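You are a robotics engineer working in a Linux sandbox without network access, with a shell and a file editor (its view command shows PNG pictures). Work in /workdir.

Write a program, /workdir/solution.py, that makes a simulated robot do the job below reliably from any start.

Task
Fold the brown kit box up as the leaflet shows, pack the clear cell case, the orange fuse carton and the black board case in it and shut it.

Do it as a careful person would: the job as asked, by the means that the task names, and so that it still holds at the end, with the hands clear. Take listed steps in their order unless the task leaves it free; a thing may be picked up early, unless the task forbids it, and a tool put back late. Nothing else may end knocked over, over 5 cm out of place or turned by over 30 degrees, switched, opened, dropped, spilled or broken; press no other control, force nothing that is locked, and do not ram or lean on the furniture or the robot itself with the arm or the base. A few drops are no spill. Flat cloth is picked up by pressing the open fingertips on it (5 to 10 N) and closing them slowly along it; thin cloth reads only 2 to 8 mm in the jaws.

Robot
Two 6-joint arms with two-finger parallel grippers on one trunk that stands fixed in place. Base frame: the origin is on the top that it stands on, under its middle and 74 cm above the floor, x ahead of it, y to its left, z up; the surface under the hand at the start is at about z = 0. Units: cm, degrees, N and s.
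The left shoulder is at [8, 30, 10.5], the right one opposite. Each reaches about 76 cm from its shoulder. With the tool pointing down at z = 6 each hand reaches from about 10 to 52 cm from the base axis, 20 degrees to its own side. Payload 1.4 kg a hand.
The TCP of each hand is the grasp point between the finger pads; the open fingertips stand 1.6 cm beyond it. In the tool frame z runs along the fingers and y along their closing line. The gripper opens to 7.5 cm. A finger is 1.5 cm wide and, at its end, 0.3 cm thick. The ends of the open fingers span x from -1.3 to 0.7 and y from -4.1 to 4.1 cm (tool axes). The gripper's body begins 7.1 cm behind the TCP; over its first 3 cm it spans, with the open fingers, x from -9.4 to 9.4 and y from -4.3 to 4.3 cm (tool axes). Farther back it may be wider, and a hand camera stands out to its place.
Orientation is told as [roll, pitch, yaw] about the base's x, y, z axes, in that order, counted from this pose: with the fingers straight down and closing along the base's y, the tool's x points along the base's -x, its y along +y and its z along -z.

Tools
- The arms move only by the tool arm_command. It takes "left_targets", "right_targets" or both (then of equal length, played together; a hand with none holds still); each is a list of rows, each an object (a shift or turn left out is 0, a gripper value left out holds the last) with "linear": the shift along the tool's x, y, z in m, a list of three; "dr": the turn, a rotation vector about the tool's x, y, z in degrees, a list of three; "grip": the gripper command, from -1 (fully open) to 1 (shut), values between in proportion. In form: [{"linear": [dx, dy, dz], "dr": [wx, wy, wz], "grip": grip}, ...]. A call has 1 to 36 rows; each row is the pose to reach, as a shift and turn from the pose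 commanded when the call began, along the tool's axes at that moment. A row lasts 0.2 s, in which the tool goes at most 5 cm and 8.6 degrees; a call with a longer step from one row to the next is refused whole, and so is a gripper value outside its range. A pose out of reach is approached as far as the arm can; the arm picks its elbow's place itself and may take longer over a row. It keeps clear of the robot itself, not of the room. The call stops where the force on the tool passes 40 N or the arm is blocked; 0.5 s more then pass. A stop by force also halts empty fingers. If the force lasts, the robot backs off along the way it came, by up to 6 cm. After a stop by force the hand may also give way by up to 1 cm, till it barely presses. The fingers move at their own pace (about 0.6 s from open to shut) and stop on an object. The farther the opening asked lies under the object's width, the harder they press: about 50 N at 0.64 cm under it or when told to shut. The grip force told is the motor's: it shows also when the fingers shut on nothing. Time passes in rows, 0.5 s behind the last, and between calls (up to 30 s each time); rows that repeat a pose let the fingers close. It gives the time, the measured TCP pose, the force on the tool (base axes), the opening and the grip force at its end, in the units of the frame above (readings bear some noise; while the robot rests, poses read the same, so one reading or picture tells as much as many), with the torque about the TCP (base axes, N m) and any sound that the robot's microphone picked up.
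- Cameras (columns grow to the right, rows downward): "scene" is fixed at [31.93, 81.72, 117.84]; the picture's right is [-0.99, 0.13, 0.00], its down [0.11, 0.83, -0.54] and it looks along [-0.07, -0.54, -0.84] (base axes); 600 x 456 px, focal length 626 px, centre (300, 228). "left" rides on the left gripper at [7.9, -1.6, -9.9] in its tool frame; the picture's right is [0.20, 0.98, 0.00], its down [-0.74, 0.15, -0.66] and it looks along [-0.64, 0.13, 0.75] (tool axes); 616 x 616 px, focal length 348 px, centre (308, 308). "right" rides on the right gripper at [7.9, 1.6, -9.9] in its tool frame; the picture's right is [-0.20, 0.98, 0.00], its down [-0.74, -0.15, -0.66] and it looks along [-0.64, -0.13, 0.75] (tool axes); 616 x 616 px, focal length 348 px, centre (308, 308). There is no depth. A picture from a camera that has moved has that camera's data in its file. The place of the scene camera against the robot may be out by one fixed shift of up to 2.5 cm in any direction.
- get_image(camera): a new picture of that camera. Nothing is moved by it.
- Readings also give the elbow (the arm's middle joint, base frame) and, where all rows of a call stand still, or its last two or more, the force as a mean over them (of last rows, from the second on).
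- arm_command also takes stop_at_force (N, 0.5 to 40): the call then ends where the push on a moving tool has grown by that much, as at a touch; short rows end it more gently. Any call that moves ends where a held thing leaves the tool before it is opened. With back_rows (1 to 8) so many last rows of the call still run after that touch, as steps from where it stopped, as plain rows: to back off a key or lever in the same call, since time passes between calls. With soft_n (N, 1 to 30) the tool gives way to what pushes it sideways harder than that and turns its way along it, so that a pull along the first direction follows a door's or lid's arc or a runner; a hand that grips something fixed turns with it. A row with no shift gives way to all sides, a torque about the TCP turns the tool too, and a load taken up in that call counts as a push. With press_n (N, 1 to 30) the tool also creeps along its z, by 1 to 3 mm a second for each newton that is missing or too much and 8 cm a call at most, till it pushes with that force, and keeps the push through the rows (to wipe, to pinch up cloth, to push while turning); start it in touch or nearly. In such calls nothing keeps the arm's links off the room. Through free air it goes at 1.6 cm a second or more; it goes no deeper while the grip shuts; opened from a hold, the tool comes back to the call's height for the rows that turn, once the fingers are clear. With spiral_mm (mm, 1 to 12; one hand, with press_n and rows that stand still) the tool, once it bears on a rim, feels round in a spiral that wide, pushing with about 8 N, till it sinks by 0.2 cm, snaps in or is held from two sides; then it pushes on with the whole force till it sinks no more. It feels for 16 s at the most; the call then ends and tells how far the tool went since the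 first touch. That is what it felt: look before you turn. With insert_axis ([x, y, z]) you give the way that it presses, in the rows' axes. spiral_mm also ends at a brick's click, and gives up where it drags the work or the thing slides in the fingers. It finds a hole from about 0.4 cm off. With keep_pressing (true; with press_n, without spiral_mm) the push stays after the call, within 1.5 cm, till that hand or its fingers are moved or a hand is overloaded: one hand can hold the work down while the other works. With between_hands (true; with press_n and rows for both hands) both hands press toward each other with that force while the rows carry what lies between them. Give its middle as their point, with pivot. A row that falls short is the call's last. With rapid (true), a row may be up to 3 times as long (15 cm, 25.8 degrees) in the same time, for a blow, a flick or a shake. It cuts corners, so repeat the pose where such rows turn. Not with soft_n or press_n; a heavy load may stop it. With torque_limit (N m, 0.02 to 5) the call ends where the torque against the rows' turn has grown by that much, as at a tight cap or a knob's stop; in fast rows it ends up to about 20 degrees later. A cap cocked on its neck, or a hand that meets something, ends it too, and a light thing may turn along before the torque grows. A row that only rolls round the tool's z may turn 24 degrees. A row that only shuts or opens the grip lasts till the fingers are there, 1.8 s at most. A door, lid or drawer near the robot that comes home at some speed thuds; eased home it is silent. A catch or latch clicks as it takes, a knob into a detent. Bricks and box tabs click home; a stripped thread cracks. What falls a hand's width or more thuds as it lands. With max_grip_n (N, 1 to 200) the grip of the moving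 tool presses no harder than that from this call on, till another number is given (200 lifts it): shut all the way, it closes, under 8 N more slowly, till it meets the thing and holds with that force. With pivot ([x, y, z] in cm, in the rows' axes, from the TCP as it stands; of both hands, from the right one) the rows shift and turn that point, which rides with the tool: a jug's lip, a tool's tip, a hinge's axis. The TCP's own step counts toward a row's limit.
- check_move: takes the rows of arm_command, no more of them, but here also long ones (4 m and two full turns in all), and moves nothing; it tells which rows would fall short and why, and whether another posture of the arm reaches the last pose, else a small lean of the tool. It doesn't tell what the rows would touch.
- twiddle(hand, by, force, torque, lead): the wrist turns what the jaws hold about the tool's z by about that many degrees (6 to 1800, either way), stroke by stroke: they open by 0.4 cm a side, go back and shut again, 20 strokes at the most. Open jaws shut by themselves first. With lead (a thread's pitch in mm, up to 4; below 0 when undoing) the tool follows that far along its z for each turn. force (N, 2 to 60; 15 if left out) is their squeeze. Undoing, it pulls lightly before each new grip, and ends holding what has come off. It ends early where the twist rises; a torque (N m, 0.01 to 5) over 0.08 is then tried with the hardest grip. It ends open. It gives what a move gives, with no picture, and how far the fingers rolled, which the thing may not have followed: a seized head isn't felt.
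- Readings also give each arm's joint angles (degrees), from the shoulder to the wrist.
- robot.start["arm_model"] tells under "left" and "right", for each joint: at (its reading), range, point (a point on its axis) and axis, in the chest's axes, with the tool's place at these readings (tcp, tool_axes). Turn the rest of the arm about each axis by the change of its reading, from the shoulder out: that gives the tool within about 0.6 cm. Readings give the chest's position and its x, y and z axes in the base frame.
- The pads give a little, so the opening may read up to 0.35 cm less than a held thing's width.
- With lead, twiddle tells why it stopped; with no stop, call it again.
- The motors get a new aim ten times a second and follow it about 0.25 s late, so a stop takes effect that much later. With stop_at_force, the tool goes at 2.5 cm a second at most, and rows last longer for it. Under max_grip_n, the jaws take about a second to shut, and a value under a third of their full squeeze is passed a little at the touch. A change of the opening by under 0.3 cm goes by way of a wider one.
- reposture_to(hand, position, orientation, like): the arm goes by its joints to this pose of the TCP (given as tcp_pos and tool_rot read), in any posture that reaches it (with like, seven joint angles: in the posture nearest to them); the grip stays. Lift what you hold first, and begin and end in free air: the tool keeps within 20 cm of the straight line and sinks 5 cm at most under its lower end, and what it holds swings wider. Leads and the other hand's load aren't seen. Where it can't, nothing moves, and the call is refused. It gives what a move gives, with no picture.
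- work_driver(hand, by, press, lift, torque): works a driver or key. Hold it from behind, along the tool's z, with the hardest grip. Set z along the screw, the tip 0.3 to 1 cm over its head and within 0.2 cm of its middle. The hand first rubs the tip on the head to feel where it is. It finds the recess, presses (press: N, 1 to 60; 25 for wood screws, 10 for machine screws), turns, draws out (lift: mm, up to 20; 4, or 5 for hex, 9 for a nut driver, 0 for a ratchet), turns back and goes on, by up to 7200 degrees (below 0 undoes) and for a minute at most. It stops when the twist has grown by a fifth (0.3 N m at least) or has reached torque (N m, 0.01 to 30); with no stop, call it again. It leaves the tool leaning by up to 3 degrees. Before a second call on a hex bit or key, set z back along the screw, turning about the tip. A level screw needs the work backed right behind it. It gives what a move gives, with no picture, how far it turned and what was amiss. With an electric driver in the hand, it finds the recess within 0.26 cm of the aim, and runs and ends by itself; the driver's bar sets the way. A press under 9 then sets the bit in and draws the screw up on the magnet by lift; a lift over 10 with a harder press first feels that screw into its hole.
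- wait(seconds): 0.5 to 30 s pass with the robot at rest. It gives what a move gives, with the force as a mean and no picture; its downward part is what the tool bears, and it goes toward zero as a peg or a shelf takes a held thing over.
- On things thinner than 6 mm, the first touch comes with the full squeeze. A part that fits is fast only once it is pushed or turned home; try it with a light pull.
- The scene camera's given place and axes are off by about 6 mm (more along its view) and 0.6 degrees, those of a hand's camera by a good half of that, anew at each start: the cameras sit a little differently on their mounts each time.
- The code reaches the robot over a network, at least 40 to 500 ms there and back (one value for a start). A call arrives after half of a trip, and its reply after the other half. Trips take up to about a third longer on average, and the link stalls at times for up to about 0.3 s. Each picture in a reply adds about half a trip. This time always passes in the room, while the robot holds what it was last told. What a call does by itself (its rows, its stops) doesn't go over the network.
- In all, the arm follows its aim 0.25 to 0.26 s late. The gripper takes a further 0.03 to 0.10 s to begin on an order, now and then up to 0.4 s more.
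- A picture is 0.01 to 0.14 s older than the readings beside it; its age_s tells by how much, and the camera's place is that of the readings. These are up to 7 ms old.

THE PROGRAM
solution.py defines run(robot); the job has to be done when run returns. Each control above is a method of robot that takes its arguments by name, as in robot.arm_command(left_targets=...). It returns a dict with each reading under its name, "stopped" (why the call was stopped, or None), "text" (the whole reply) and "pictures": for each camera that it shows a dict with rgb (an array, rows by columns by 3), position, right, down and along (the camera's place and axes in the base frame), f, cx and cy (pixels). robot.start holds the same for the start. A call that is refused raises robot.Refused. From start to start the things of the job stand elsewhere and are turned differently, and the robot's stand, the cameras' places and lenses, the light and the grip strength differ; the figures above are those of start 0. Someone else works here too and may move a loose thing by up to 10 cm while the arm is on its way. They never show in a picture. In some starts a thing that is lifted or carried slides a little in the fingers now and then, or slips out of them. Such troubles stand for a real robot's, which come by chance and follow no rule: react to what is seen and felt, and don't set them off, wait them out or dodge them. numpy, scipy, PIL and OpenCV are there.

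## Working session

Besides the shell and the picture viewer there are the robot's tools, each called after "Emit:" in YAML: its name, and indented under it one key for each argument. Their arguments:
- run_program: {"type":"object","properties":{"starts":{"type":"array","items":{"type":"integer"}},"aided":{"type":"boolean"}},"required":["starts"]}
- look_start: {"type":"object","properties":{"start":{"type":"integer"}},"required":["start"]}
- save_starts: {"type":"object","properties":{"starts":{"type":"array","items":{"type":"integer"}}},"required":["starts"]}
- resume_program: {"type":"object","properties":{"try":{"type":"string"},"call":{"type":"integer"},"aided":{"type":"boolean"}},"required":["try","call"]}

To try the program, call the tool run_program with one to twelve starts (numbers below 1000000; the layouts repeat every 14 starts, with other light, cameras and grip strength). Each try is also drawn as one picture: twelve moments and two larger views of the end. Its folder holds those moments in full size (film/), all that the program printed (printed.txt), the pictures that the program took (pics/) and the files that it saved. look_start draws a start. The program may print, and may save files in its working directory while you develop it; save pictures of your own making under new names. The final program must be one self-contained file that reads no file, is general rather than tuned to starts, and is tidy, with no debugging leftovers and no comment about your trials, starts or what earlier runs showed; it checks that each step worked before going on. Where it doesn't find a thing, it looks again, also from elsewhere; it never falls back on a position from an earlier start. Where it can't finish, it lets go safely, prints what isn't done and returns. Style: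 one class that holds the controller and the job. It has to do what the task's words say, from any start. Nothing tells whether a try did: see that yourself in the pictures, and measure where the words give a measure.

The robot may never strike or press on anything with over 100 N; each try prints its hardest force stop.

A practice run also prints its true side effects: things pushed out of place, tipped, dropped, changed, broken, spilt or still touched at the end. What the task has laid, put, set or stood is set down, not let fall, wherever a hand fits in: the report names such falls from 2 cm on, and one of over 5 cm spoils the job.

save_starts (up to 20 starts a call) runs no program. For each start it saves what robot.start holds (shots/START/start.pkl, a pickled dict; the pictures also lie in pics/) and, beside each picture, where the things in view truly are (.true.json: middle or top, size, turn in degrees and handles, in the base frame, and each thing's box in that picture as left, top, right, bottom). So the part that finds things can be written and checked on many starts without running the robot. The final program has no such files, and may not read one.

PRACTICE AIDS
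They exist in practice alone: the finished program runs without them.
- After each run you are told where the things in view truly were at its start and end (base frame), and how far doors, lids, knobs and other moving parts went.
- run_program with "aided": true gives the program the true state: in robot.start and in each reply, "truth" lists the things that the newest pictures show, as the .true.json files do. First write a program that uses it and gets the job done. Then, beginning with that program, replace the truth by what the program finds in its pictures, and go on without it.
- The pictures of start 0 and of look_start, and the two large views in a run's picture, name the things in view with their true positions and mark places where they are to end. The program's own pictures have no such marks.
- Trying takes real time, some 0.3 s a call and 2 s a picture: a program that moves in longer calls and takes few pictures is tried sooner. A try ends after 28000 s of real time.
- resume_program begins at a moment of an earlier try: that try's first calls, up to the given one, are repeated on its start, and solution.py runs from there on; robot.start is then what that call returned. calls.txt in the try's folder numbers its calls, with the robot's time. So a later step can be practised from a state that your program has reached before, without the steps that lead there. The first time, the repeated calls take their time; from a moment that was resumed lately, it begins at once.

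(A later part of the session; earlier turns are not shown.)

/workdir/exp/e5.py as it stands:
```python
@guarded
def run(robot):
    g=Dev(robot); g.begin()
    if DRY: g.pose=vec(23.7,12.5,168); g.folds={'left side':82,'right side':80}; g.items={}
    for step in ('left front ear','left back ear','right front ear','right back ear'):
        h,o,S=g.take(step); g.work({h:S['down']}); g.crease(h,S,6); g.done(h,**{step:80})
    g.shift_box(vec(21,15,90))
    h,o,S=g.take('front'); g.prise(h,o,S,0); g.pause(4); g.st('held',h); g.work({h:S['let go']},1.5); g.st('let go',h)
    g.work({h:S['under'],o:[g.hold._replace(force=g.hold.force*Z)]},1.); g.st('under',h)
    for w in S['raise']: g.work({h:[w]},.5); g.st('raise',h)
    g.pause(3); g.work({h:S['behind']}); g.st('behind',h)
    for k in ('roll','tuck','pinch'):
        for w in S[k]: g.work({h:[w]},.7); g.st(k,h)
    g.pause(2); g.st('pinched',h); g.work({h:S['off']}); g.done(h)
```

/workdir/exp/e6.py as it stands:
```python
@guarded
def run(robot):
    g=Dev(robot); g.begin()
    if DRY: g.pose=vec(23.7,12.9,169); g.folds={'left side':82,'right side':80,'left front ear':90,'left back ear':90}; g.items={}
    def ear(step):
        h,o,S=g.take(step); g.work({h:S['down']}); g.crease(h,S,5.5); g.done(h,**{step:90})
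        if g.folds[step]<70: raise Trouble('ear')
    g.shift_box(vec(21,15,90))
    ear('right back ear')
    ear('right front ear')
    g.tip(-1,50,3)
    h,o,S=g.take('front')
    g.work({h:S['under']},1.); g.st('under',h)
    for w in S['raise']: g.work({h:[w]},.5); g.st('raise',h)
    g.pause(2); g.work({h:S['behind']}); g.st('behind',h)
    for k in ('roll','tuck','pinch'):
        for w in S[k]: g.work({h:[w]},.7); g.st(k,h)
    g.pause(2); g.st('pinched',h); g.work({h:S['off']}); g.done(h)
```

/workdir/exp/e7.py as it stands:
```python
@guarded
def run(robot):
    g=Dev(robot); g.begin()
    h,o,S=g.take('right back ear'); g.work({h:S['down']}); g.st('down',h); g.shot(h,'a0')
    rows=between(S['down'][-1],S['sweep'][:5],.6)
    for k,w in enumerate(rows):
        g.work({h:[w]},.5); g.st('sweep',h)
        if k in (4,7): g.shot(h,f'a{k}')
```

```bash
cd /workdir; grep -l prise exp/*.py; grep -n "prise" -B2 -A3 exp/e5.py exp/e6.py exp/e7.py | cut -c1-250 | head -40; grep -A14 "def prise" runs/029_start9/solution.py | cut -c1-230 | tail -32; head -22 runs/029_start9/log.txt | cut -c1-130 | sed 's/ box\[.*//'; echo; grep -E "bite|lift|top|let go|sweep|held" runs/028_start9/log.txt | cut -c1-120 | sed 's/ box\[.*//' | head -20
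```

```text
exp/e12.py
exp/e2.py
exp/e4.py
exp/e5.py
exp/e5.py-6-        h,o,S=g.take(step); g.work({h:S['down']}); g.crease(h,S,6); g.done(h,**{step:80})
exp/e5.py-7-    g.shift_box(vec(21,15,90))
exp/e5.py:8:    h,o,S=g.take('front'); g.prise(h,o,S,0); g.pause(4); g.st('held',h); g.work({h:S['let go']},1.5); g.st('let go',h)
exp/e5.py-9-    g.work({h:S['under'],o:[g.hold._replace(force=g.hold.force*Z)]},1.); g.st('under',h)
exp/e5.py-10-    for w in S['raise']: g.work({h:[w]},.5); g.st('raise',h)
exp/e5.py-11-    g.pause(3); g.work({h:S['behind']}); g.st('behind',h)
def prise_ways(hinge, push, length, squeeze, finger):
    """Raises a flat panel a little, by the friction of a finger that is pushed hard against its edge."""
    def at(angle, radius, height, force=0 * Z):
        return pad(arc(hinge, push, angle, radius) + Z * height, push, finger, 7, 4.5, force)

    lift = [at(a, length, -.12, -squeeze * arc(0, push, a, 1) + (1.2 + min(4.5, .3 * a)) * normal(push, a))
            for a in (5, 10, 15, 20, 25)]
    return {'down': [at(0, length + 1.4, 3), at(0, length + 1.1, .5), at(0, length + .9, -.15, -6 * Z)],
            'bite': [at(0, length, -.15, squeeze * push - 6 * Z)],
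            'lift': [at(0, length, -.15, squeeze * push)] + lift,
            'let go': [at(25, length, -.1), at(25, length + 1.4, -.1)]}


def crease_ways(hinge, push, length, angle, finger, rest):
    """Sweeps a panel that stands a little off the table over to an angle, and follows it back to its rest."""
--
    def prise(s,h,o,S,need=1):
        for k in range(5):
            s.work({h:S['down']},1.5); s.work({h:S['bite'],o:[s.hold]},.5); s.st('bite',h)
            if not s.slipped(h):
                s.work({h:S['lift']},.2 if k else .12); s.st('lift',h)
                if not s.slipped(h):
                    if k>=need: return True
                    s.pause(2.5)
            s.work({h:S['let go']},1.5); s.st('let go',h)
        raise Trouble('prise')
    def crease(s,h,S,t):
        o=OTHER[h]
        s.work({h:S['sweep'],o:[s.hold._replace(force=s.hold.force*Z)]},.5); s.st('sweep',h); s.pause(t); s.work({h:S['back']},1); s.st('back',h)
def guarded(f):
    def run(robot):
#5 t274 PLAN right side 1.6 left (array([0. , 3. , 0.3]), array([-0.2, -0.4, -0.9])) 1
#7 t285 hold r [ 0.1  3.9 -0.8] e[ 0.1  0.9 -1.1] F[-1. -2. 26.] w0.0 | LS=82 LBE=-1 LFE=-1 LW=1
#10 t291 bite l [  0.1 -10.2   0.3] e[ 0.1  0.6 -0. ] F[ -3. -16.   4.] w4.6 | LS=82 LBE=-1 LFE=-1 LW=1
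#11 t295 lift l [ 0.5 -4.8  3.1] e[0.5 5.6 1.1] F[-1. -1. -2.] w4.4 | RS=4 LS=82 LBE=-1 LFE=-1 LW=1
#12 t297 let go l [  0.  -11.5   2.6] e[0.  0.2 0. ] F[ 4.  1. -3.] w4.4 | RS=4 LS=82 LBE=-1 LFE=-1 LW=1
#14 t300 bite l [ -0.  -10.2   0.3] e[-0.   0.6 -0. ] F[ -6. -15.   8.] w4.6 | RS=4 LS=82 LBE=-1 LFE=-1 LW=1
#15 t304 lift l [-0.  -9.6  2.2] e[-0.   0.8  0.3] F[  3. -15.   0.] w4.5 | RS=34 LS=82 LBE=-1 LFE=-1 LW=1
#16 t308 sweep l [ 0.  -4.5  2.8] e[0.  0.6 0.1] F[ 2. -4.  4.] w4.5 | RS=135 RFE=-1 LS=82 LBE=-1 LFE=-1 LW=1
#18 t321 back l [ 0.1 -9.2  8. ] e[ 0.1 -0.  -0. ] F[-0.  1. -5.] w4.4 | RS=80 RFE=-1 LS=82 LBE=-1 LFE=-1 LW=1
#22 t328 DONE RS=80 RFE=-1 LS=82 LBE=-1 LFE=-1 LW=1
#22 t328 PLAN left front ear 1.9 right (array([ 3. , -4. ,  0.3]), array([ 0. ,  0.3, -1. ])) 0
#25 t342 hold l [ 3.2 -4.2 -0. ] e[ 0.2 -0.2 -0.3] F[-1. -0. 20.] w0.0 | RS=80 RFE=-1 LS=82 LBE=-1 LFE=-1 LW=1
#28 t353 sweep r [-1.9  8.8  1.7] e[ 2.   1.9 -0.3] F[-5. -7.  0.] w0.0 | RS=80 RFE=-1 LS=69 LBE=-1 LFE=172 LW=1
#30 t363 back r [-7.9  6.8  6.7] e[ 0.3 -0.  -0.3] F[ 4.  6. -4.] w0.0 | RS=80 RFE=-1 LS=69 LBE=-1 LFE=102 LW=1
#34 t372 DONE RS=80 RFE=-1 LS=69 LBE=-1 LFE=102 LW=1
#34 t372 PLAN left back ear 1.8 right (array([-3. , -4. ,  0.3]), array([ 0.2,  0.1, -1. ])) 0
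#36 t378 hold l [-3.2 -4.  -0.1] e[-0.2 -0.  -0.4] F[ 2. -1. 22.] w0.0 | RS=80 RFE=-1 LS=69 LBE=-1 LFE=102 LW=1
#39 t393 sweep r [2.4 8.8 1.9] e[-1.5  1.9 -0.1] F[-0. -6.  0.] w0.0 | RS=80 RFE=-1 LS=74 LBE=172 LFE=102 LW=1
#41 t403 back r [8.  6.9 6.6] e[-0.1  0.1 -0.4] F[-1.  4. -4.] w0.0 | RS=80 RFE=-1 LS=73 LBE=102 LFE=102 LW=1
#45 t415 DONE RS=80 RFE=-1 LS=73 LBE=102 LFE=102 LW=1
#45 t415 slide left [ 0.  -9.3  1.7] [ 0.  0. -1.] 17
#48 t424 found left wanted [ 23.5  12.6 143.6] is [ 23.9  12.6 144. ]

#78 t222 bite r [ 3.7 10.5  0.3] e[ 0.7 -0.3 -0. ] F[ 2. 24.  4.] w4.7 | LBE=1 LW=1
#79 t228 lift r [ 3.8 10.1  1.9] e[ 0.8 -0.3 -0.2] F[ 2. 18. -1.] w4.7 | LS=23 LBE=1 LW=1
#80 t232 held r [ 3.8 10.   1.9] e[ 0.8 -0.4 -0.2] F[ 1. 17. -1.] w4.7 | LS=23 LBE=1 LW=1
#81 t235 let go r [ 3.3 11.5  0.8] e[ 0.3 -0.3  0.2] F[0. 1. 3.] w4.5 | LS=8 LBE=1 LW=1
#82 t240 sweep r [3.5 4.3 3.1] e[ 0.5 -0.7  0.3] F[-0. 15.  2.] w4.5 | LS=136 LFE=-3 LBE=-3 LW=1
#94 t285 bite l [  0.1 -10.2   0.2] e[ 0.1  0.6 -0.1] F[ -1. -16.   7.] w4.6 | LS=82 LFE=-1 LBE=-1 LW=1
#95 t290 lift l [ 0.5 -4.4  3.3] e[0.5 6.  1.1] F[ 0. -1. -2.] w4.4 | LS=82 LFE=-1 LBE=-1 LW=1 RS=4
#96 t295 held l [ 0.5 -4.3  3.3] e[0.5 6.  1.2] F[-1. -1. -3.] w4.4 | LS=82 LFE=-1 LBE=-1 LW=1 RS=4
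#97 t297 let go l [  0.1 -11.6   0.6] e[ 0.1  0.2 -0. ] F[-2.  1.  3.] w4.4 | LS=82 LFE=-1 LBE=-1 LW=1 RS=4
#98 t303 sweep l [-0.2 -3.2  2.9] e[-0.2  1.9  0.1] F[ 0. -2.  3.] w4.4 | LS=82 LFE=-1 LBE=-1 LW=1 RS=4
```

```bash
cd /workdir; wc -l src/*.py dev/tail.py dev/dry.py dev/load.py; cat dev/build.sh; cat dev/load.py
```

```text
  177 src/00_head.py
  366 src/05_box.py
  198 src/06_pictures.py
   43 src/07_state.py
  283 src/10_motion.py
  152 src/20_plans.py
  252 src/30_eyes.py
  140 src/40_shift.py
  163 dev/tail.py
   31 dev/dry.py
   18 dev/load.py
 1823 total
#!/bin/bash
# build.sh [experiment.py]: with an experiment, adds the dev tail
cd /workdir
if [ -n "$1" ]; then cat src/[0-8]*.py dev/tail.py "$1" > solution.py; else cat src/*.py > solution.py; fi
python3 -c "import ast;ast.parse(open('solution.py').read())"
import glob,pickle,json,time,sys
for _f in [None]:
    _src=''.join(open(f).read() for f in sorted(glob.glob('/workdir/src/*.py')))
    exec(compile(_src,'/workdir/build.py','exec')); open('/workdir/build.py','w').write(_src)
np.set_printoptions(precision=2,suppress=True,linewidth=170)
class Fake:
    def __init__(s,k): s.start=pickle.load(open(f'/workdir/shots/{k}/start.pkl','rb'))
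def truths(k):
    T={}
    for f in glob.glob(f'/workdir/shots/{k}/pics/*.true.json'):
        J=json.load(open(f))
        for t in (J if isinstance(J,list) else J['things']): T[t['name']]=t
    return T
def blocks_of(T):
    B=[]
    if 'leaflet' in T: t=T['leaflet']; B.append(block(t['centre'],t['yaw'],t['size'],22))
    if 'parts bin' in T: t=T['parts bin']; B.append(block(t['centre'],t['yaw'],t['size']))
    return B
```

```bash
cd /workdir; cat src/00_head.py src/05_box.py
```

```text
"""Folds the kit box, packs the three things and shuts the lid.

Lengths are in cm, angles in degrees, forces in N. The box frame has its origin in the middle of the
box's floor, X toward the lid and Y to the left of that.
"""
from collections import namedtuple
from itertools import product

import cv2
import numpy as np
from scipy import ndimage
from scipy.spatial.transform import Rotation

X, Y, Z = np.eye(3)
HANDS = ('left', 'right')
SIDE = {'left': 1, 'right': -1}
OTHER = {'left': 'right', 'right': 'left'}

# ---------------------------------------------------------------- the arms
JOINTS = [0, 1, 3, 4, 5, 6]
LIMITS = np.array([[-148, -88, 2, -88, 2, -118], [173, 118, 175, 88, 178, 118]], float)
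STIFFNESS = np.array([80, 80, 80, 10, 10, 10.])          # N m per radian
FRICTION = np.array([.25, .65, .4, .55, .5, .45])         # degrees that a moving joint trails its aim
SWING = np.array([1, 1, 1, .6, .6, .4])                   # how much a degree of each joint moves the hand
DOWN = np.diag([-1., 1, -1])
TIP = np.array([0, 0, 1.6])
OPEN = 7.5
SLACK = .3                                                # play between the motors' readings and loaded fingertips
HOVER = 3.2 * Z
PARKED = np.array([0, -42, 95, 78, 90, 0.])

# Balls round the links: link number, place in the link's axes, radius.
BALLS = np.array([
    [0, 0, 0, -2, 4.5], [1, 0, 0, 0, 4.5], [1, 0, 0, 7, 3.5], [1, 0, 0, 13, 3.5], [1, 0, 0, 20, 3.8],
    [2, 0, 0, 0, 5], [2, 5, 0, 5, 4.4], [2, 11, 0, 6, 3.3], [2, 17, 0, 6, 3.3], [3, 0, 0, 0, 3.8],
    [3, 5.5, 0, -7.4, 4.6], [4, 0, 0, 0, 3.6], [5, -4.4, 0, -13, 3.6],
    [5, -1.8, 2.2, -8.4, 2.7], [5, -1.8, -2.2, -8.4, 2.7], [5, -6.8, 2.2, -8.4, 2.7], [5, -6.8, -2.2, -8.4, 2.7],
    [5, 3.8, -.9, -11.5, 1.3], [5, 8.4, -1.6, -10.4, 2.3],
    [5, -1.6, 1, -4.5, 2.3], [5, -1.6, -1, -4.5, 2.3], [5, -6, 1, -5, 2.1], [5, -6, -1, -5, 2.1],
    [5, -1.2, .3, -1.4, 1.7], [5, -1.2, -.3, -1.4, 1.7], [5, 0, .1, .8, .8], [5, 0, -.1, .8, .8]])
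FEET = np.array([(6, 30 * s + y, 2.6) for s in (1, -1) for y in (-7.3, -3.6, 3.6, 7.3)])      # balls round the arms' base plates
WRIST, CAMERA, FINGERS = 9, 17, 19                        # first ball of each group

# One point of a hand's way: fingertips' middle, tool axes, opening, force to exert, and which finger exerts it.
Way = namedtuple('Way', 'tip axes width force finger', defaults=(0., np.zeros(3), 0))


def vec(*values):
    return np.array(values, float)


def unit(v):
    return v / np.linalg.norm(v, axis=-1, keepdims=True)


def cos(degrees):
    return np.cos(np.radians(degrees))


def sin(degrees):
    return np.sin(np.radians(degrees))


def wrap(degrees):
    return (degrees + 180) % 360 - 180


def heading(degrees):
    return vec(cos(degrees), sin(degrees), 0)


def apply(R, v):
    return (R @ np.asarray(v, float)[..., None])[..., 0]


def inverse(R):
    return np.swapaxes(R, -1, -2)


def about(axis, degrees):
    """Turn about a unit axis; degrees may be an array."""
    K = np.cross(np.eye(3), axis)
    a = np.radians(np.asarray(degrees, float))[..., None, None]
    return np.eye(3) + np.sin(a) * K + (1 - np.cos(a)) * (K @ K)


def spin(rotation_vector):
    angle = np.linalg.norm(rotation_vector)
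    return about(np.asarray(rotation_vector) / angle, angle) if angle > 1e-12 else np.eye(3)


def spin_of(R):
    return Rotation.from_matrix(R).as_rotvec(degrees=True)


def tool_axes(along, closing):
    """Axes of a tool whose fingers point along one line and close as nearly as may be along another."""
    z = unit(along)
    y = unit(closing - z * (closing @ z))
    return np.array([np.cross(y, z), y, z]).T


def links(hand, q):
    """Origins and axes of the six links for joint angles q; the last is the TCP with the tool's axes."""
    side, q = SIDE[hand], np.asarray(q, float)
    R = [about(Z, -side * q[..., 0])]
    for axis, angle in ((Y, q[..., 1]), (Y, q[..., 2] - 90), (Y, q[..., 3] - 90), (X, side * (q[..., 4] - 90))):
        R.append(R[-1] @ about(axis, angle))
    R.append(R[-1] @ about(Z, side * q[..., 5]) @ DOWN)
    p = [vec(6, 30 * side, 6.4) + 0 * R[0][..., 0]]
    for k, step in ((0, (2, 0, 4.1)), (1, (0, 0, 26.4)), (2, (24.5, 0, 6)), (3, (0, 0, -7.4)), (5, (4.4, 0, 16.6))):
        p.append(p[-1] + R[k] @ vec(*step))
    return np.stack(p, -2), np.stack(R, -3)


def joint_angles(hand, tcp, axes):
    """Joint angles for a pose of the TCP, and the cm by which it lies inside the arm's reach."""
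    side = SIDE[hand]
    wrist = tcp - axes @ vec(4.4, 0, 16.6) - vec(6, 30 * side, 10.5)
    azimuth = np.degrees(np.arctan2(wrist[..., 1], wrist[..., 0]))
    M = about(Z, -azimuth) @ axes @ DOWN
    pitch = np.degrees(np.arctan2(M[..., 0, 2], M[..., 2, 2]))
    sway = -np.degrees(np.arcsin(np.clip(M[..., 1, 2], -1, 1)))
    roll = np.degrees(np.arctan2(M[..., 1, 0], M[..., 1, 1]))
    out = np.hypot(wrist[..., 0], wrist[..., 1]) - 2 + 7.4 * sin(pitch)
    up = wrist[..., 2] + 7.4 * cos(pitch)
    upper, fore = 26.4, np.hypot(24.5, 6)
    bend = np.arccos(np.clip((out ** 2 + up ** 2 - upper ** 2 - fore ** 2) / (2 * upper * fore), -1, 1))
    shoulder = np.degrees(np.arctan2(out, up) - np.arctan2(fore * np.sin(bend), upper + fore * np.cos(bend)))
    elbow = np.degrees(bend + np.arctan2(6, 24.5))
    nod = wrap(pitch + 180 - shoulder - elbow)
    q = np.stack([-side * azimuth, shoulder, elbow, nod, 90 + side * sway, side * roll], -1)
    return q, upper + fore - np.hypot(out, up)


def joint_torques(hand, p, R, point, force):
    """Torques (N m) of a force at a point of the tool about the six joints."""
    side = SIDE[hand]
    axes = np.stack([-side * R[..., 0, :, 2], R[..., 1, :, 1], R[..., 2, :, 1], R[..., 3, :, 1],
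                     side * R[..., 4, :, 0], side * R[..., 4, :, 2]], -2)
    arms = point[..., None, :] - p[..., [0, 1, 2, 3, 4, 4], :]
    return np.sum(axes * np.cross(arms, np.asarray(force, float)[..., None, :]), -1) / 100


def weight_torques(hand, q):
    p, R = links(hand, q)
    total = 0
    for link, kg in enumerate((1.2, 1., .45, .4), 1):
        middle = (p[..., link, :] + p[..., min(link + 1, 4), :]) / 2
        total = total + joint_torques(hand, p, R, middle, -9.81 * kg * Z) * (np.arange(6) <= link)
    return total + joint_torques(hand, p, R, p[..., 5, :] + R[..., 5, :, :] @ vec(-4.4, 0, -9.5), -9.81 * .7 * Z)


def balls(hand, q, width):
    """Middles of the balls that stand for an arm."""
    p, R = links(hand, q)
    link = BALLS[:, 0].astype(int)
    local = np.broadcast_to(BALLS[:, 1:4], np.shape(q)[:-1] + (len(BALLS), 3)).copy()
    local[..., CAMERA:FINGERS, 1] *= SIDE[hand]
    local[..., FINGERS:, 1] += np.sign(BALLS[FINGERS:, 2]) * np.asarray(width, float)[..., None] / 2
    return p[..., link, :] + apply(R[..., link, :, :], local)


def gaps(a, radii_a, b, radii_b):
    """Least gap between two sets of balls."""
    squares = (a ** 2).sum(-1)[..., None] + (b ** 2).sum(-1)[..., None, :] - 2 * a @ inverse(b)
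    return (np.sqrt(np.maximum(squares, 0)) - radii_a[:, None] - radii_b).min((-1, -2))


def block(middle, yaw, size, slope=0.):
    """Planes of an upright block standing on the table; its -Y face may lean back by slope."""
    R = about(Z, yaw)
    normals = np.array([R @ X, -R @ X, R @ Y, R @ (-Y * cos(slope) + Z * sin(slope)), Z])
    foot = vec(middle[0], middle[1], 0)
    points = foot + np.array([R @ X * size[0], -R @ X * size[0], R @ Y * size[1], -R @ Y * size[1], 2 * Z * size[2]]) / 2
    return normals, np.sum(normals * points, 1)


# ---------------------------------------------------------------- the box
CARD = .3
Panel = namedtuple('Panel', 'parent hinge outward outline')


def both_halves(half):
    return half + [(x, -y) for x, y in half[::-1]]


def cut_panels():
    """The blank as it lies flat: each panel with its parent, a point of its crease, the way it runs on, its outline."""
    panels = {'floor': (None, (0, 0), X, both_halves([(6.4, 9.15), (-6.4, 9.15)])),
              'front': ('floor', (-6.4, 0), -X, both_halves([(-6.4, 9.15), (-10.33, 9.15)])),
              'rim': ('front', (-10.33, 0), -X, both_halves([(-10.33, 8.87), (-11.02, 8.86)])),
              'inner': ('rim', (-11.02, 0), -X, both_halves([(-11.02, 8.86), (-14.57, 8.59), (-14.58, 6.9), (-14.87, 6.7),
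                                                             (-14.87, 3.5), (-14.58, 3.3)])),
              'back': ('floor', (6.4, 0), X, both_halves([(10.3, 8.95), (6.4, 8.95)])),
              'lid': ('back', (10.3, 0), X, both_halves([(22.13, 8.7), (10.3, 8.7)])),
              'flap': ('lid', (22.13, 0), X, both_halves([(25.15, 7.04), (22.13, 8.17)]))}
    for name, s in SIDE.items():
        def flip(points):
            return [(x, y * s) for x, y in points[::s]]
        side = name + ' side'
        panels[side] = ('floor', (0, 9.15 * s), Y * s, flip([(6.05, 9.15), (6.05, 13.03), (-6.05, 13.03), (-6.05, 9.15)]))
        panels[name + ' front ear'] = (side, (-6.05, 11 * s), -X, flip(
            [(-6.05, 9.45), (-6.05, 12.83), (-8.96, 12.83), (-11, 11.82), (-11, 9.45)]))
        panels[name + ' back ear'] = (side, (6.05, 11 * s), X, flip(
            [(10.8, 9.45), (10.8, 11.81), (8.76, 12.82), (6.05, 12.82), (6.05, 9.45)]))
        panels[name + ' wing'] = ('lid', (17.3, 8.7 * s), Y * s, flip(
            [(21.44, 8.7), (20.27, 11.76), (14.37, 11.76), (12.78, 10.96), (11.44, 9.92), (10.84, 8.7)]))
    return {name: Panel(parent, vec(*hinge, CARD / 2), outward, np.array([(x, y, CARD / 2) for x, y in outline]))
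            for name, (parent, hinge, outward, outline) in panels.items()}


PANELS = cut_panels()


def frame_of(pose):
    """Axes and origin of something that lies on the table at (x, y, yaw)."""
    return about(Z, pose[2]), vec(pose[0], pose[1], 0)


def panel_frames(pose, folds):
    """For each panel, the turn and shift that take it from the flat blank to its place."""
    frames = {'floor': frame_of(pose)}
    for name, panel in PANELS.items():
        if panel.parent:
            R, t = frames[panel.parent]
            fold = about(np.cross(panel.outward, Z), folds.get(name, 0.))
            frames[name] = R @ fold, t + R @ (panel.hinge - fold @ panel.hinge)
    return frames


def spread(outline, step):
    """Points along a flat outline and over its inside."""
    points = [a + (b - a) * k for a, b in zip(outline, np.roll(outline, -1, 0))
              for k in np.arange(0, 1, 1 / np.ceil(np.linalg.norm(b - a) / step))]
    low, high = outline.min(0), outline.max(0)
    contour = outline[:, :2].astype(np.float32)
    points += [vec(x, y, low[2]) for x in np.arange(low[0] + step, high[0], step)
               for y in np.arange(low[1] + step, high[1], step) if cv2.pointPolygonTest(contour, (x, y), True) > step / 3]
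    return np.array(points)


PANEL_POINTS = {name: spread(panel.outline, 1.8) for name, panel in PANELS.items()}


def box_points(pose, folds, without=()):
    return np.vstack([PANEL_POINTS[name] @ R.T + t for name, (R, t) in panel_frames(pose, folds).items()
                      if name not in without])


def placed(ways, pose):
    """Ways given in the box frame, in the robot's frame."""
    R, t = frame_of(pose)
    return [w._replace(tip=R @ w.tip + t, axes=R @ w.axes, force=R @ w.force) for w in ways]


def stacked(ways):
    """The fields of a list of ways as arrays."""
    return Way(*(np.array(field, float) for field in zip(*ways)))


def between(start, ways, step, turn=6., newtons=3.):
    """The ways with as many points between them as keep each row within a step, a turn and a change of force."""
    rows = []
    for end in ways:
        rotation = spin_of(inverse(start.axes) @ end.axes)
        count = max(np.linalg.norm(end.tip - start.tip) / step, np.linalg.norm(rotation) / turn,
                    np.linalg.norm(end.force - start.force) / newtons, abs(end.width - start.width) / 1.5)
        count = max(1, int(np.ceil(count - 1e-6)))
        for k in np.arange(1, count + 1) / count:
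            rows.append(Way(start.tip + (end.tip - start.tip) * k, start.axes @ spin(rotation * k),
                            start.width + (end.width - start.width) * k,
                            start.force + (end.force - start.force) * k, end.finger))
        start = end
    return rows


def pad(point, push, finger, tilt=4., width=OPEN, force=np.zeros(3), lean=0.):
    """The pose that has the end of one finger's inner face at a point, facing the way of the push."""
    across = push * cos(tilt) + Z * sin(tilt)
    axes = about(across, lean) @ tool_axes(push * sin(tilt) - Z * cos(tilt), -finger * across)
    return Way(point + across * width / 2, axes, width, force, finger)


def leaning(azimuth, lean, roll):
    """Axes of a tool whose wrist stands off toward an azimuth, rolled about its fingers."""
    return about(Z, azimuth) @ about(Y, lean) @ about(Z, roll) @ DOWN


def arc(hinge, push, angle, radius):
    """A point of a panel that has been raised by an angle from lying flat against the push."""
    return hinge + (Z * sin(angle) - push * cos(angle)) * radius


def normal(push, angle):
    """The way in which such a panel moves on."""
    return push * sin(angle) + Z * cos(angle)


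def prise_ways(hinge, push, length, squeeze, finger):
    """Raises a flat panel a little, by the friction of a finger that is pushed hard against its edge."""
    def at(angle, beyond=0., height=-.15, force=0 * Z):
        return pad(arc(hinge, push, angle, length + beyond) + height * Z, push, finger, 7, 4.5, force)

    return {'down': [at(0, 1.4, 3), at(0, 1.2, .5), at(0, 1, force=-8 * Z)],
            'bite': [at(0, force=.4 * squeeze * push - 11 * Z), at(0, force=squeeze * push - 9 * Z), at(0, force=squeeze * push - 2 * Z)],
            'lift': [at(a, force=squeeze * (min(.3, a / 50) * normal(push, a) - arc(0, push, a - 6, 1))) for a in range(9, 40, 3)],
            'let go': [at(24, force=5 * push), at(24), at(20, 1.4)]}


def crease_ways(hinge, push, length, angle, finger):
    """Sweeps a panel that stands a little off the table over to an angle, and follows it back to its rest."""
    def at(a, force=0 * Z, clear=0.):
        point = arc(hinge, push, a, length - 1) - .15 * normal(push, a)
        if a < 88:
            point = arc(hinge, push, a, length) - Z - .15 * push
        return pad(np.maximum(point - clear * push, vec(-99, -99, .15)), push, finger, 10, 4.5, force)

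    sweep = [at(45, 9 * push + Z)]
    sweep += [at(a, 4.5 * normal(push, a) + 1.5 * push) for a in np.arange(60, angle - 10, 15)]
    sweep += [at(angle, 8 * normal(push, angle))] * 3
    back = [at(a, clear=.4) for a in (*np.arange(angle - 20, 85, -20), 70)]
    return {'sweep': sweep, 'back': back + [back[-1]._replace(tip=back[-1].tip + 5 * Z)]}


def finger_end(depth):
    """Corners of the shut fingers' last cm, from the tip, in the tool's axes."""
    return np.array([(x, s * (.25 + .17 * d), -d) for d in (0, depth) for x in (.7, -.4 - .9 * d) for s in (1, -1)])


def ear_ways(side, end, lean, leaning_to, heel):
    """Leads an ear round its upright crease with the shut fingertips, then sets the side upright again.

    Directions are told as the ear's angle at which its outer face looks that way; heel is a first and a last one.
    Gives None unless the very tips touch the ear at first: a touch higher up would push the side over instead.
    """
    def outside(a):
        return side * Y * cos(a) + end * X * sin(a)

    def axes_at(a):
        return about(np.cross(Z, outside(leaning_to)), lean) @ tool_axes(-Z, np.cross(Z, outside(np.interp(a, (0, 150), heel))))

    def reach(a, depth):
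        return (-finger_end(depth) @ axes_at(a).T @ outside(a)).max()

    def at(a, clear=0., newtons=0., above=0.):
        height = np.interp(a, (0, 70), (.9, 2.2))
        tip = vec(6.05 * end, 9.45 * side, height + above) + 3.4 * outside(a + 90)
        return Way(tip + (.15 + clear + reach(a, 3.3 - height)) * outside(a), axes_at(a), 0., -newtons * outside(a))

    def beside(clear, height, newtons=0.):
        return Way(vec(4 * end, (9.3 + reach(0, 1) + clear) * side, height), axes_at(0), 0., -newtons * side * Y)

    if any((-finger_end(1)[4:] @ axes_at(a).T @ outside(a)).max() > reach(a, 0) - .06 for a in (-10, 10, 30)):
        return None
    return {'down': [at(-40, 1, above=4), at(-40, 1)],
            'sweep': [at(a, newtons=1.2) for a in (-25, -5, 15, 35, 55, 75, 95, 115, 135, 148)],
            'back': [at(a, .3) for a in (125, 100, 75)] + [at(75, .3, above=3)],
            'square': [beside(1.3, 5.2), beside(1.3, 2.8), beside(-.15, 2.8, 1.5), beside(1, 2.8), beside(1, 5.2)]}


def side_grip(side, x, closing, lean):
    """The jaws round a standing side."""
    return Way(vec(x, 9.4 * side, 1.3), about(Y, lean) @ tool_axes(-Z, closing * Y), 3.5)


def tipped(end, angle):
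    """Turn and shift that tip the box over the crease of its front (-1) or back (1) wall."""
    R, hinge = about(Y, end * angle), vec(6.4 * end, 0, .15)
    return R, hinge - R @ hinge


def chain_ways(hinge, push, reach, finger, angles):
    """Raises a row of panels whose end is a little off the table through some angles."""
    def at(a):
        overlap, tilt = np.interp(a, (14, 32, 50, 70), (1.6, 2, 2.2, 2.1)), np.interp(a, (50, 70, 90), (20, 12, 0))
        tip = arc(hinge, push, a, reach) - overlap * Z if a < 70 else arc(hinge, push, a, reach - overlap)
        return pad(tip - .15 * push, push, finger, tilt, 4.5, 26 / reach * unit(push + normal(push, a)))

    return {'under': [pad(arc(hinge, push, 0, reach + 1) + h * Z, push, finger, 20, 4.5) for h in (3.5, .15)],
            'raise': [at(a) for a in angles]}


def roll_ways(y, finger):
    """Starts the rim's first crease, rolls the inner wall over the ears and pushes its foot home."""
    upright, foot = pad(0, X, finger, 0).axes, vec(-6.4, y, .15)

    def pinching(front, newtons=0., width=0.):
        return Way(arc(foot, X, front, 3.93) + .25 * Z, upright, width, -newtons * normal(X, front))

    def pressing(x, z, force=0 * Z, tilt=0., width=4.):
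        return pad(vec(x, y, z), -X, -finger, tilt, width, force)

    def clinching(tilt, newtons):
        return pressing(-5.5, 1.15, -newtons * Z, tilt, 1.1 + .03 * tilt)._replace(width=0.)

    def rolling(front, rim, inner, newtons, slant=0., tilt=0.):
        angle = front + rim + inner
        x, _, z = arc(foot, X, front, 3.93) + arc(0, X, front + rim, .69) + arc(0, X, angle, 2.9) - .15 * normal(X, angle)
        return pressing(x - .25 * (angle < 180), z, newtons * normal(X, angle + slant), tilt)

    return {'pinch': [pinching(90, width=2.)] + [pinching(90)] * 2,
            'bend': [pinching(a, n) for a, n in ((70, 0), (50, 3), (28, 6), (8, 6))],
            'behind': [pinching(45), pinching(45, width=4.)] + [pressing(x, z) for x, z in ((-7, 8.3), (-14, 8.3), (-14, 4.2))],
            'roll': [rolling(20, 42, 0, 0), rolling(38, 44, 0, 1), rolling(55, 46, 0, 2), rolling(72, 48, 0, 3), rolling(86, 52, 3, 3.5), rolling(90, 64, 8, 5)],
            'tuck': [rolling(90, 74, 16, 7.5, 10), rolling(90, 78, 35, 8.5, 10, 3), rolling(90, 80, 55, 8, 0, 6),
                     rolling(90, 84, 75, 8, -10, 7)],
            'near': [pressing(-4.6, 1.2, -7 * X, 4, 2.4)] * 2,
            'clinch': [clinching(0, 0)] * 4,
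            'latch': [clinching(tilt, 8) for tilt in (0, 7, 12, 17, 22)],
            'off': [pressing(-5, 1.2, tilt=8, width=3.)] * 2 + [pressing(-4.8, 6)]}


def slanted(push, lean, roll, sway=0.):
    """Axes of a tool whose wrist trails a push by lean and stands to one side of it by sway."""
    return about(push, sway) @ leaning(np.degrees(np.arctan2(-push[1], -push[0])), lean, roll)


def touching(point, push, axes, depth, force):
    """The shut fingers, at some depth from their tip, against a point."""
    along = axes[:, 2]
    facing = unit(push - along * (push @ along))
    return Way(point + depth * along - facing * (finger_end(depth)[4:] @ axes.T @ facing).max(), axes, 0., force)


def pushing(end, push, angle, axes, overlap, force=0 * Z):
    """The shut fingers against the outer face of a raised panel, reaching over its end by overlap."""
    outside = -normal(push, angle)
    depth = overlap if axes[:, 2] @ outside > -.1 else 0.
    return touching(end + .15 * outside - (overlap - depth) * arc(0, push, angle, 1), push, axes, depth, force)


def ramp_ways(hinge, push, length, angle, newtons, roll, sway):
    """Sets the fingers as a ramp under a wing or flap of the raised lid, and sweeps it over once the lid is flat."""
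    def at(a, force=0 * Z, shift=0 * Z):
        axes = slanted(push, np.interp(a, (40, 110), (34 if roll else 28, 18)), roll, sway)
        way = pushing(arc(hinge, push, a, length), push, a, axes, np.interp(a, (45, 85, 130), (1.7, 1.3, .8)), force)
        sunk = max(.3 - (way.tip + finger_end(1) @ axes.T)[:, 2].min(), 0) * (a < 90)
        return way._replace(tip=way.tip + shift + sunk * Z)

    return {'under': [at(38, shift=-2.8 * push + 5 * Z), at(38, shift=-2.8 * push), at(38)],
            'sweep': [at(a, newtons * normal(push, max(a, 78))) for a in (*range(45, angle - 8, 15), angle, angle, angle)],
            'back': [at(a, shift=-.4 * push) for a in (*range(angle - 20, 85, -20), 75)] + [at(75, shift=5 * Z - push)]}


def lid_end(y, angle):
    """A point of the flap's crease; the lid turns first about the back wall's foot and then about its top."""
    return arc(vec(6.4, y, .15), -X, min(angle, 90), 3.9) + arc(0, -X, angle, 11.83)


def back_ways(y, roll, sway):
    """Raises the back wall by the lid's end."""
    def at(a, newtons=0., shift=0 * Z):
        way = pushing(lid_end(y, a), -X, a, slanted(-X, np.interp(a, (20, 90), (20, 12)), roll, sway), 1.8, newtons * normal(-X, a))
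        return way._replace(tip=way.tip + shift)

    return {'under': [at(10, shift=1.8 * X + 7 * Z), at(10, shift=1.8 * X)],
            'raise': [at(10, 1)] + [at(a, 2) for a in (22, 35, 50, 65, 80, 92, 100)],
            'back': [at(a, shift=.5 * X) for a in (90, 75, 60, 45)] + [at(42, shift=2 * X + 5 * Z)]}


def shut_ways(y, finger, sway, start):
    """Draws the lid over with one finger, folds the flap under with the other and presses the lid home."""
    def at(a, lean, forward=0., down=0., shift=0 * Z, width=6.8):
        point = lid_end(y, a) - np.interp(a, (50, 130), (1.8, 2.2)) * arc(0, -X, max(a, 90 + lean), 1) - .2 * normal(-X, a)
        return pad(point + shift, -X, finger, -lean, width, -forward * X - down * Z, sway)

    return {'behind': [at(42, start, shift=2 * X + 5 * Z), at(42, start, shift=1.5 * X)],
            'draw': [at(47, start), at(62, start + 3, 1, -.5), at(75, start + 8, 1.5), at(90, start + 10, 2, 1),
                     at(104, start + 10, 2, 2.5), at(116, start + 10, 1.5, 3), at(131, start / 2 + 6, .5, 3.5)],
            'swing': [at(143, 4, 0, 4), at(150, -8, 0, 3.5)],
            'cradle': [at(150, -12, 0, 3, width=3.7), at(150, 4, -1, 3, width=3.6)],
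            'fold': [at(151, 13, -5, 3.5, width=3.2), at(154, 18, -5, 3.5, width=2.8)],
            'tuck': [at(a, lean, -5, 3.5, width=2.8) for a, lean in ((160, 20), (165, 22), (170, 24))],
            'press': [at(171, 20, 0, 4, width=3.6), at(172, 5, 0, 4, width=4.4), at(176, -6, 0, 6, width=4.4),
                      at(181, -10, 0, 8, width=4.4)]}


def stoppers(y):
    """Ways in which the shut fingertips can stand against the back wall."""
    return [touching(vec(6.55, y, 2.2), -X, leaning(azimuth, lean, roll), 0., -5 * X)
            for azimuth, lean in ((0, 18), (0, 30), (40, 22), (-40, 22), (40, 35), (-40, 35), (60, 38), (-60, 38))
            for roll in range(0, 360, 30)]


def holds(points, newtons, pull=0 * Z, height=CARD):
    """Ways in which the shut fingertips can press on some points of the card."""
    return [Way(vec(point[0], point[1], height), leaning(azimuth, lean, roll), 0., pull - newtons * Z)
            for point in points for lean in (12, 25, 38) for azimuth in range(0, 360, 30) for roll in range(0, 360, 45)]


# Ways to hold the box (stacked), the standing card to keep clear of, and the stages that the hold lasts for.
Hold = namedtuple('Hold', 'ways card stages', defaults=(None,))


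class Trouble(Exception):
    """A step cannot be done."""


# ---------------------------------------------------------------- the things to pack
HIDDEN, OTHER_SORT, TABLE, BROWN, PAPER, GREEN, ORANGE, YELLOW = range(8)
# Length, width and height; its Y in the box; the size of what isn't clear; the sort of its pixels and how well they fill it.
Item = namedtuple('Item', 'size slot seen sort share')
ITEMS = {'clear cell case': Item(vec(7.4, 4.4, 2.3), 5., vec(6.7, 3.6, 2.1), GREEN, .8),
         'orange fuse carton': Item(vec(7.2, 3.2, 2.8), 0., vec(7.2, 3.2, 2.8), ORANGE, .85),
         'black board case': Item(vec(7.7, 4.5, 2.2), -5., vec(7.7, 4.5, 2.2), YELLOW, .55)}


def item_points(name, pose):
    """Points on the top of a thing that lies at (x, y, yaw)."""
    R, t = frame_of(pose)
    return np.array([(x, y, 1) for x in (-.5, -.17, .17, .5) for y in (-.5, 0, .5)]) * ITEMS[name].size @ R.T + t


def glide(corners, pivot, step=1.5, turn=5.):
    """Poses (x, y, yaw) along straight legs, turning about a point that lies on the thing's X axis."""
    corners = np.array([(*(vec(x, y, 0) + pivot * heading(yaw))[:2], yaw) for x, y, yaw in corners])
    poses = np.vstack([corners[:1]] + [
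        np.linspace(a, b, 2 + int(max(np.linalg.norm((b - a)[:2]) / step, abs(b - a)[2] / turn)))[1:]
        for a, b in zip(corners, corners[1:])])
    return poses - pivot * np.c_[cos(poses[:, 2]), sin(poses[:, 2]), 0 * poses[:, 2]]


def round_the_base(hand, start, end):
    """Three poses between two others, on an arc that keeps well off an arm's base."""
    base, k = vec(6, 30 * SIDE[hand], 0), vec(.25, .5, .75)
    x, y, yaw = (np.array([start, end]) - base).T
    radius, azimuth, yaw = (a + (b - a) * k for a, b in (np.hypot(x, y), np.arctan2(y, x), yaw))
    radius = np.maximum(radius, 23)
    return base + np.c_[radius * np.cos(azimuth), radius * np.sin(azimuth), yaw]


def riding(way, poses):
    """A way that is fixed to a thing, at each of the thing's poses."""
    R, ones = about(Z, poses[:, 2]), np.ones(len(poses))
    return Way(R @ way.tip + poses * vec(1, 1, 0), R @ way.axes, way.width * ones, R @ way.force, way.finger * ones)


def pose_held(hand, grip):
    """The pose of a thing, from the pose of the hand and of its grip on the thing."""
    R = hand.axes @ grip.axes.T
    yaw = np.degrees(np.arctan2(R[1, 0] - R[0, 1], R[0, 0] + R[1, 1]))
    return vec(*(hand.tip - about(Z, yaw) @ grip.tip)[:2], yaw)
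```

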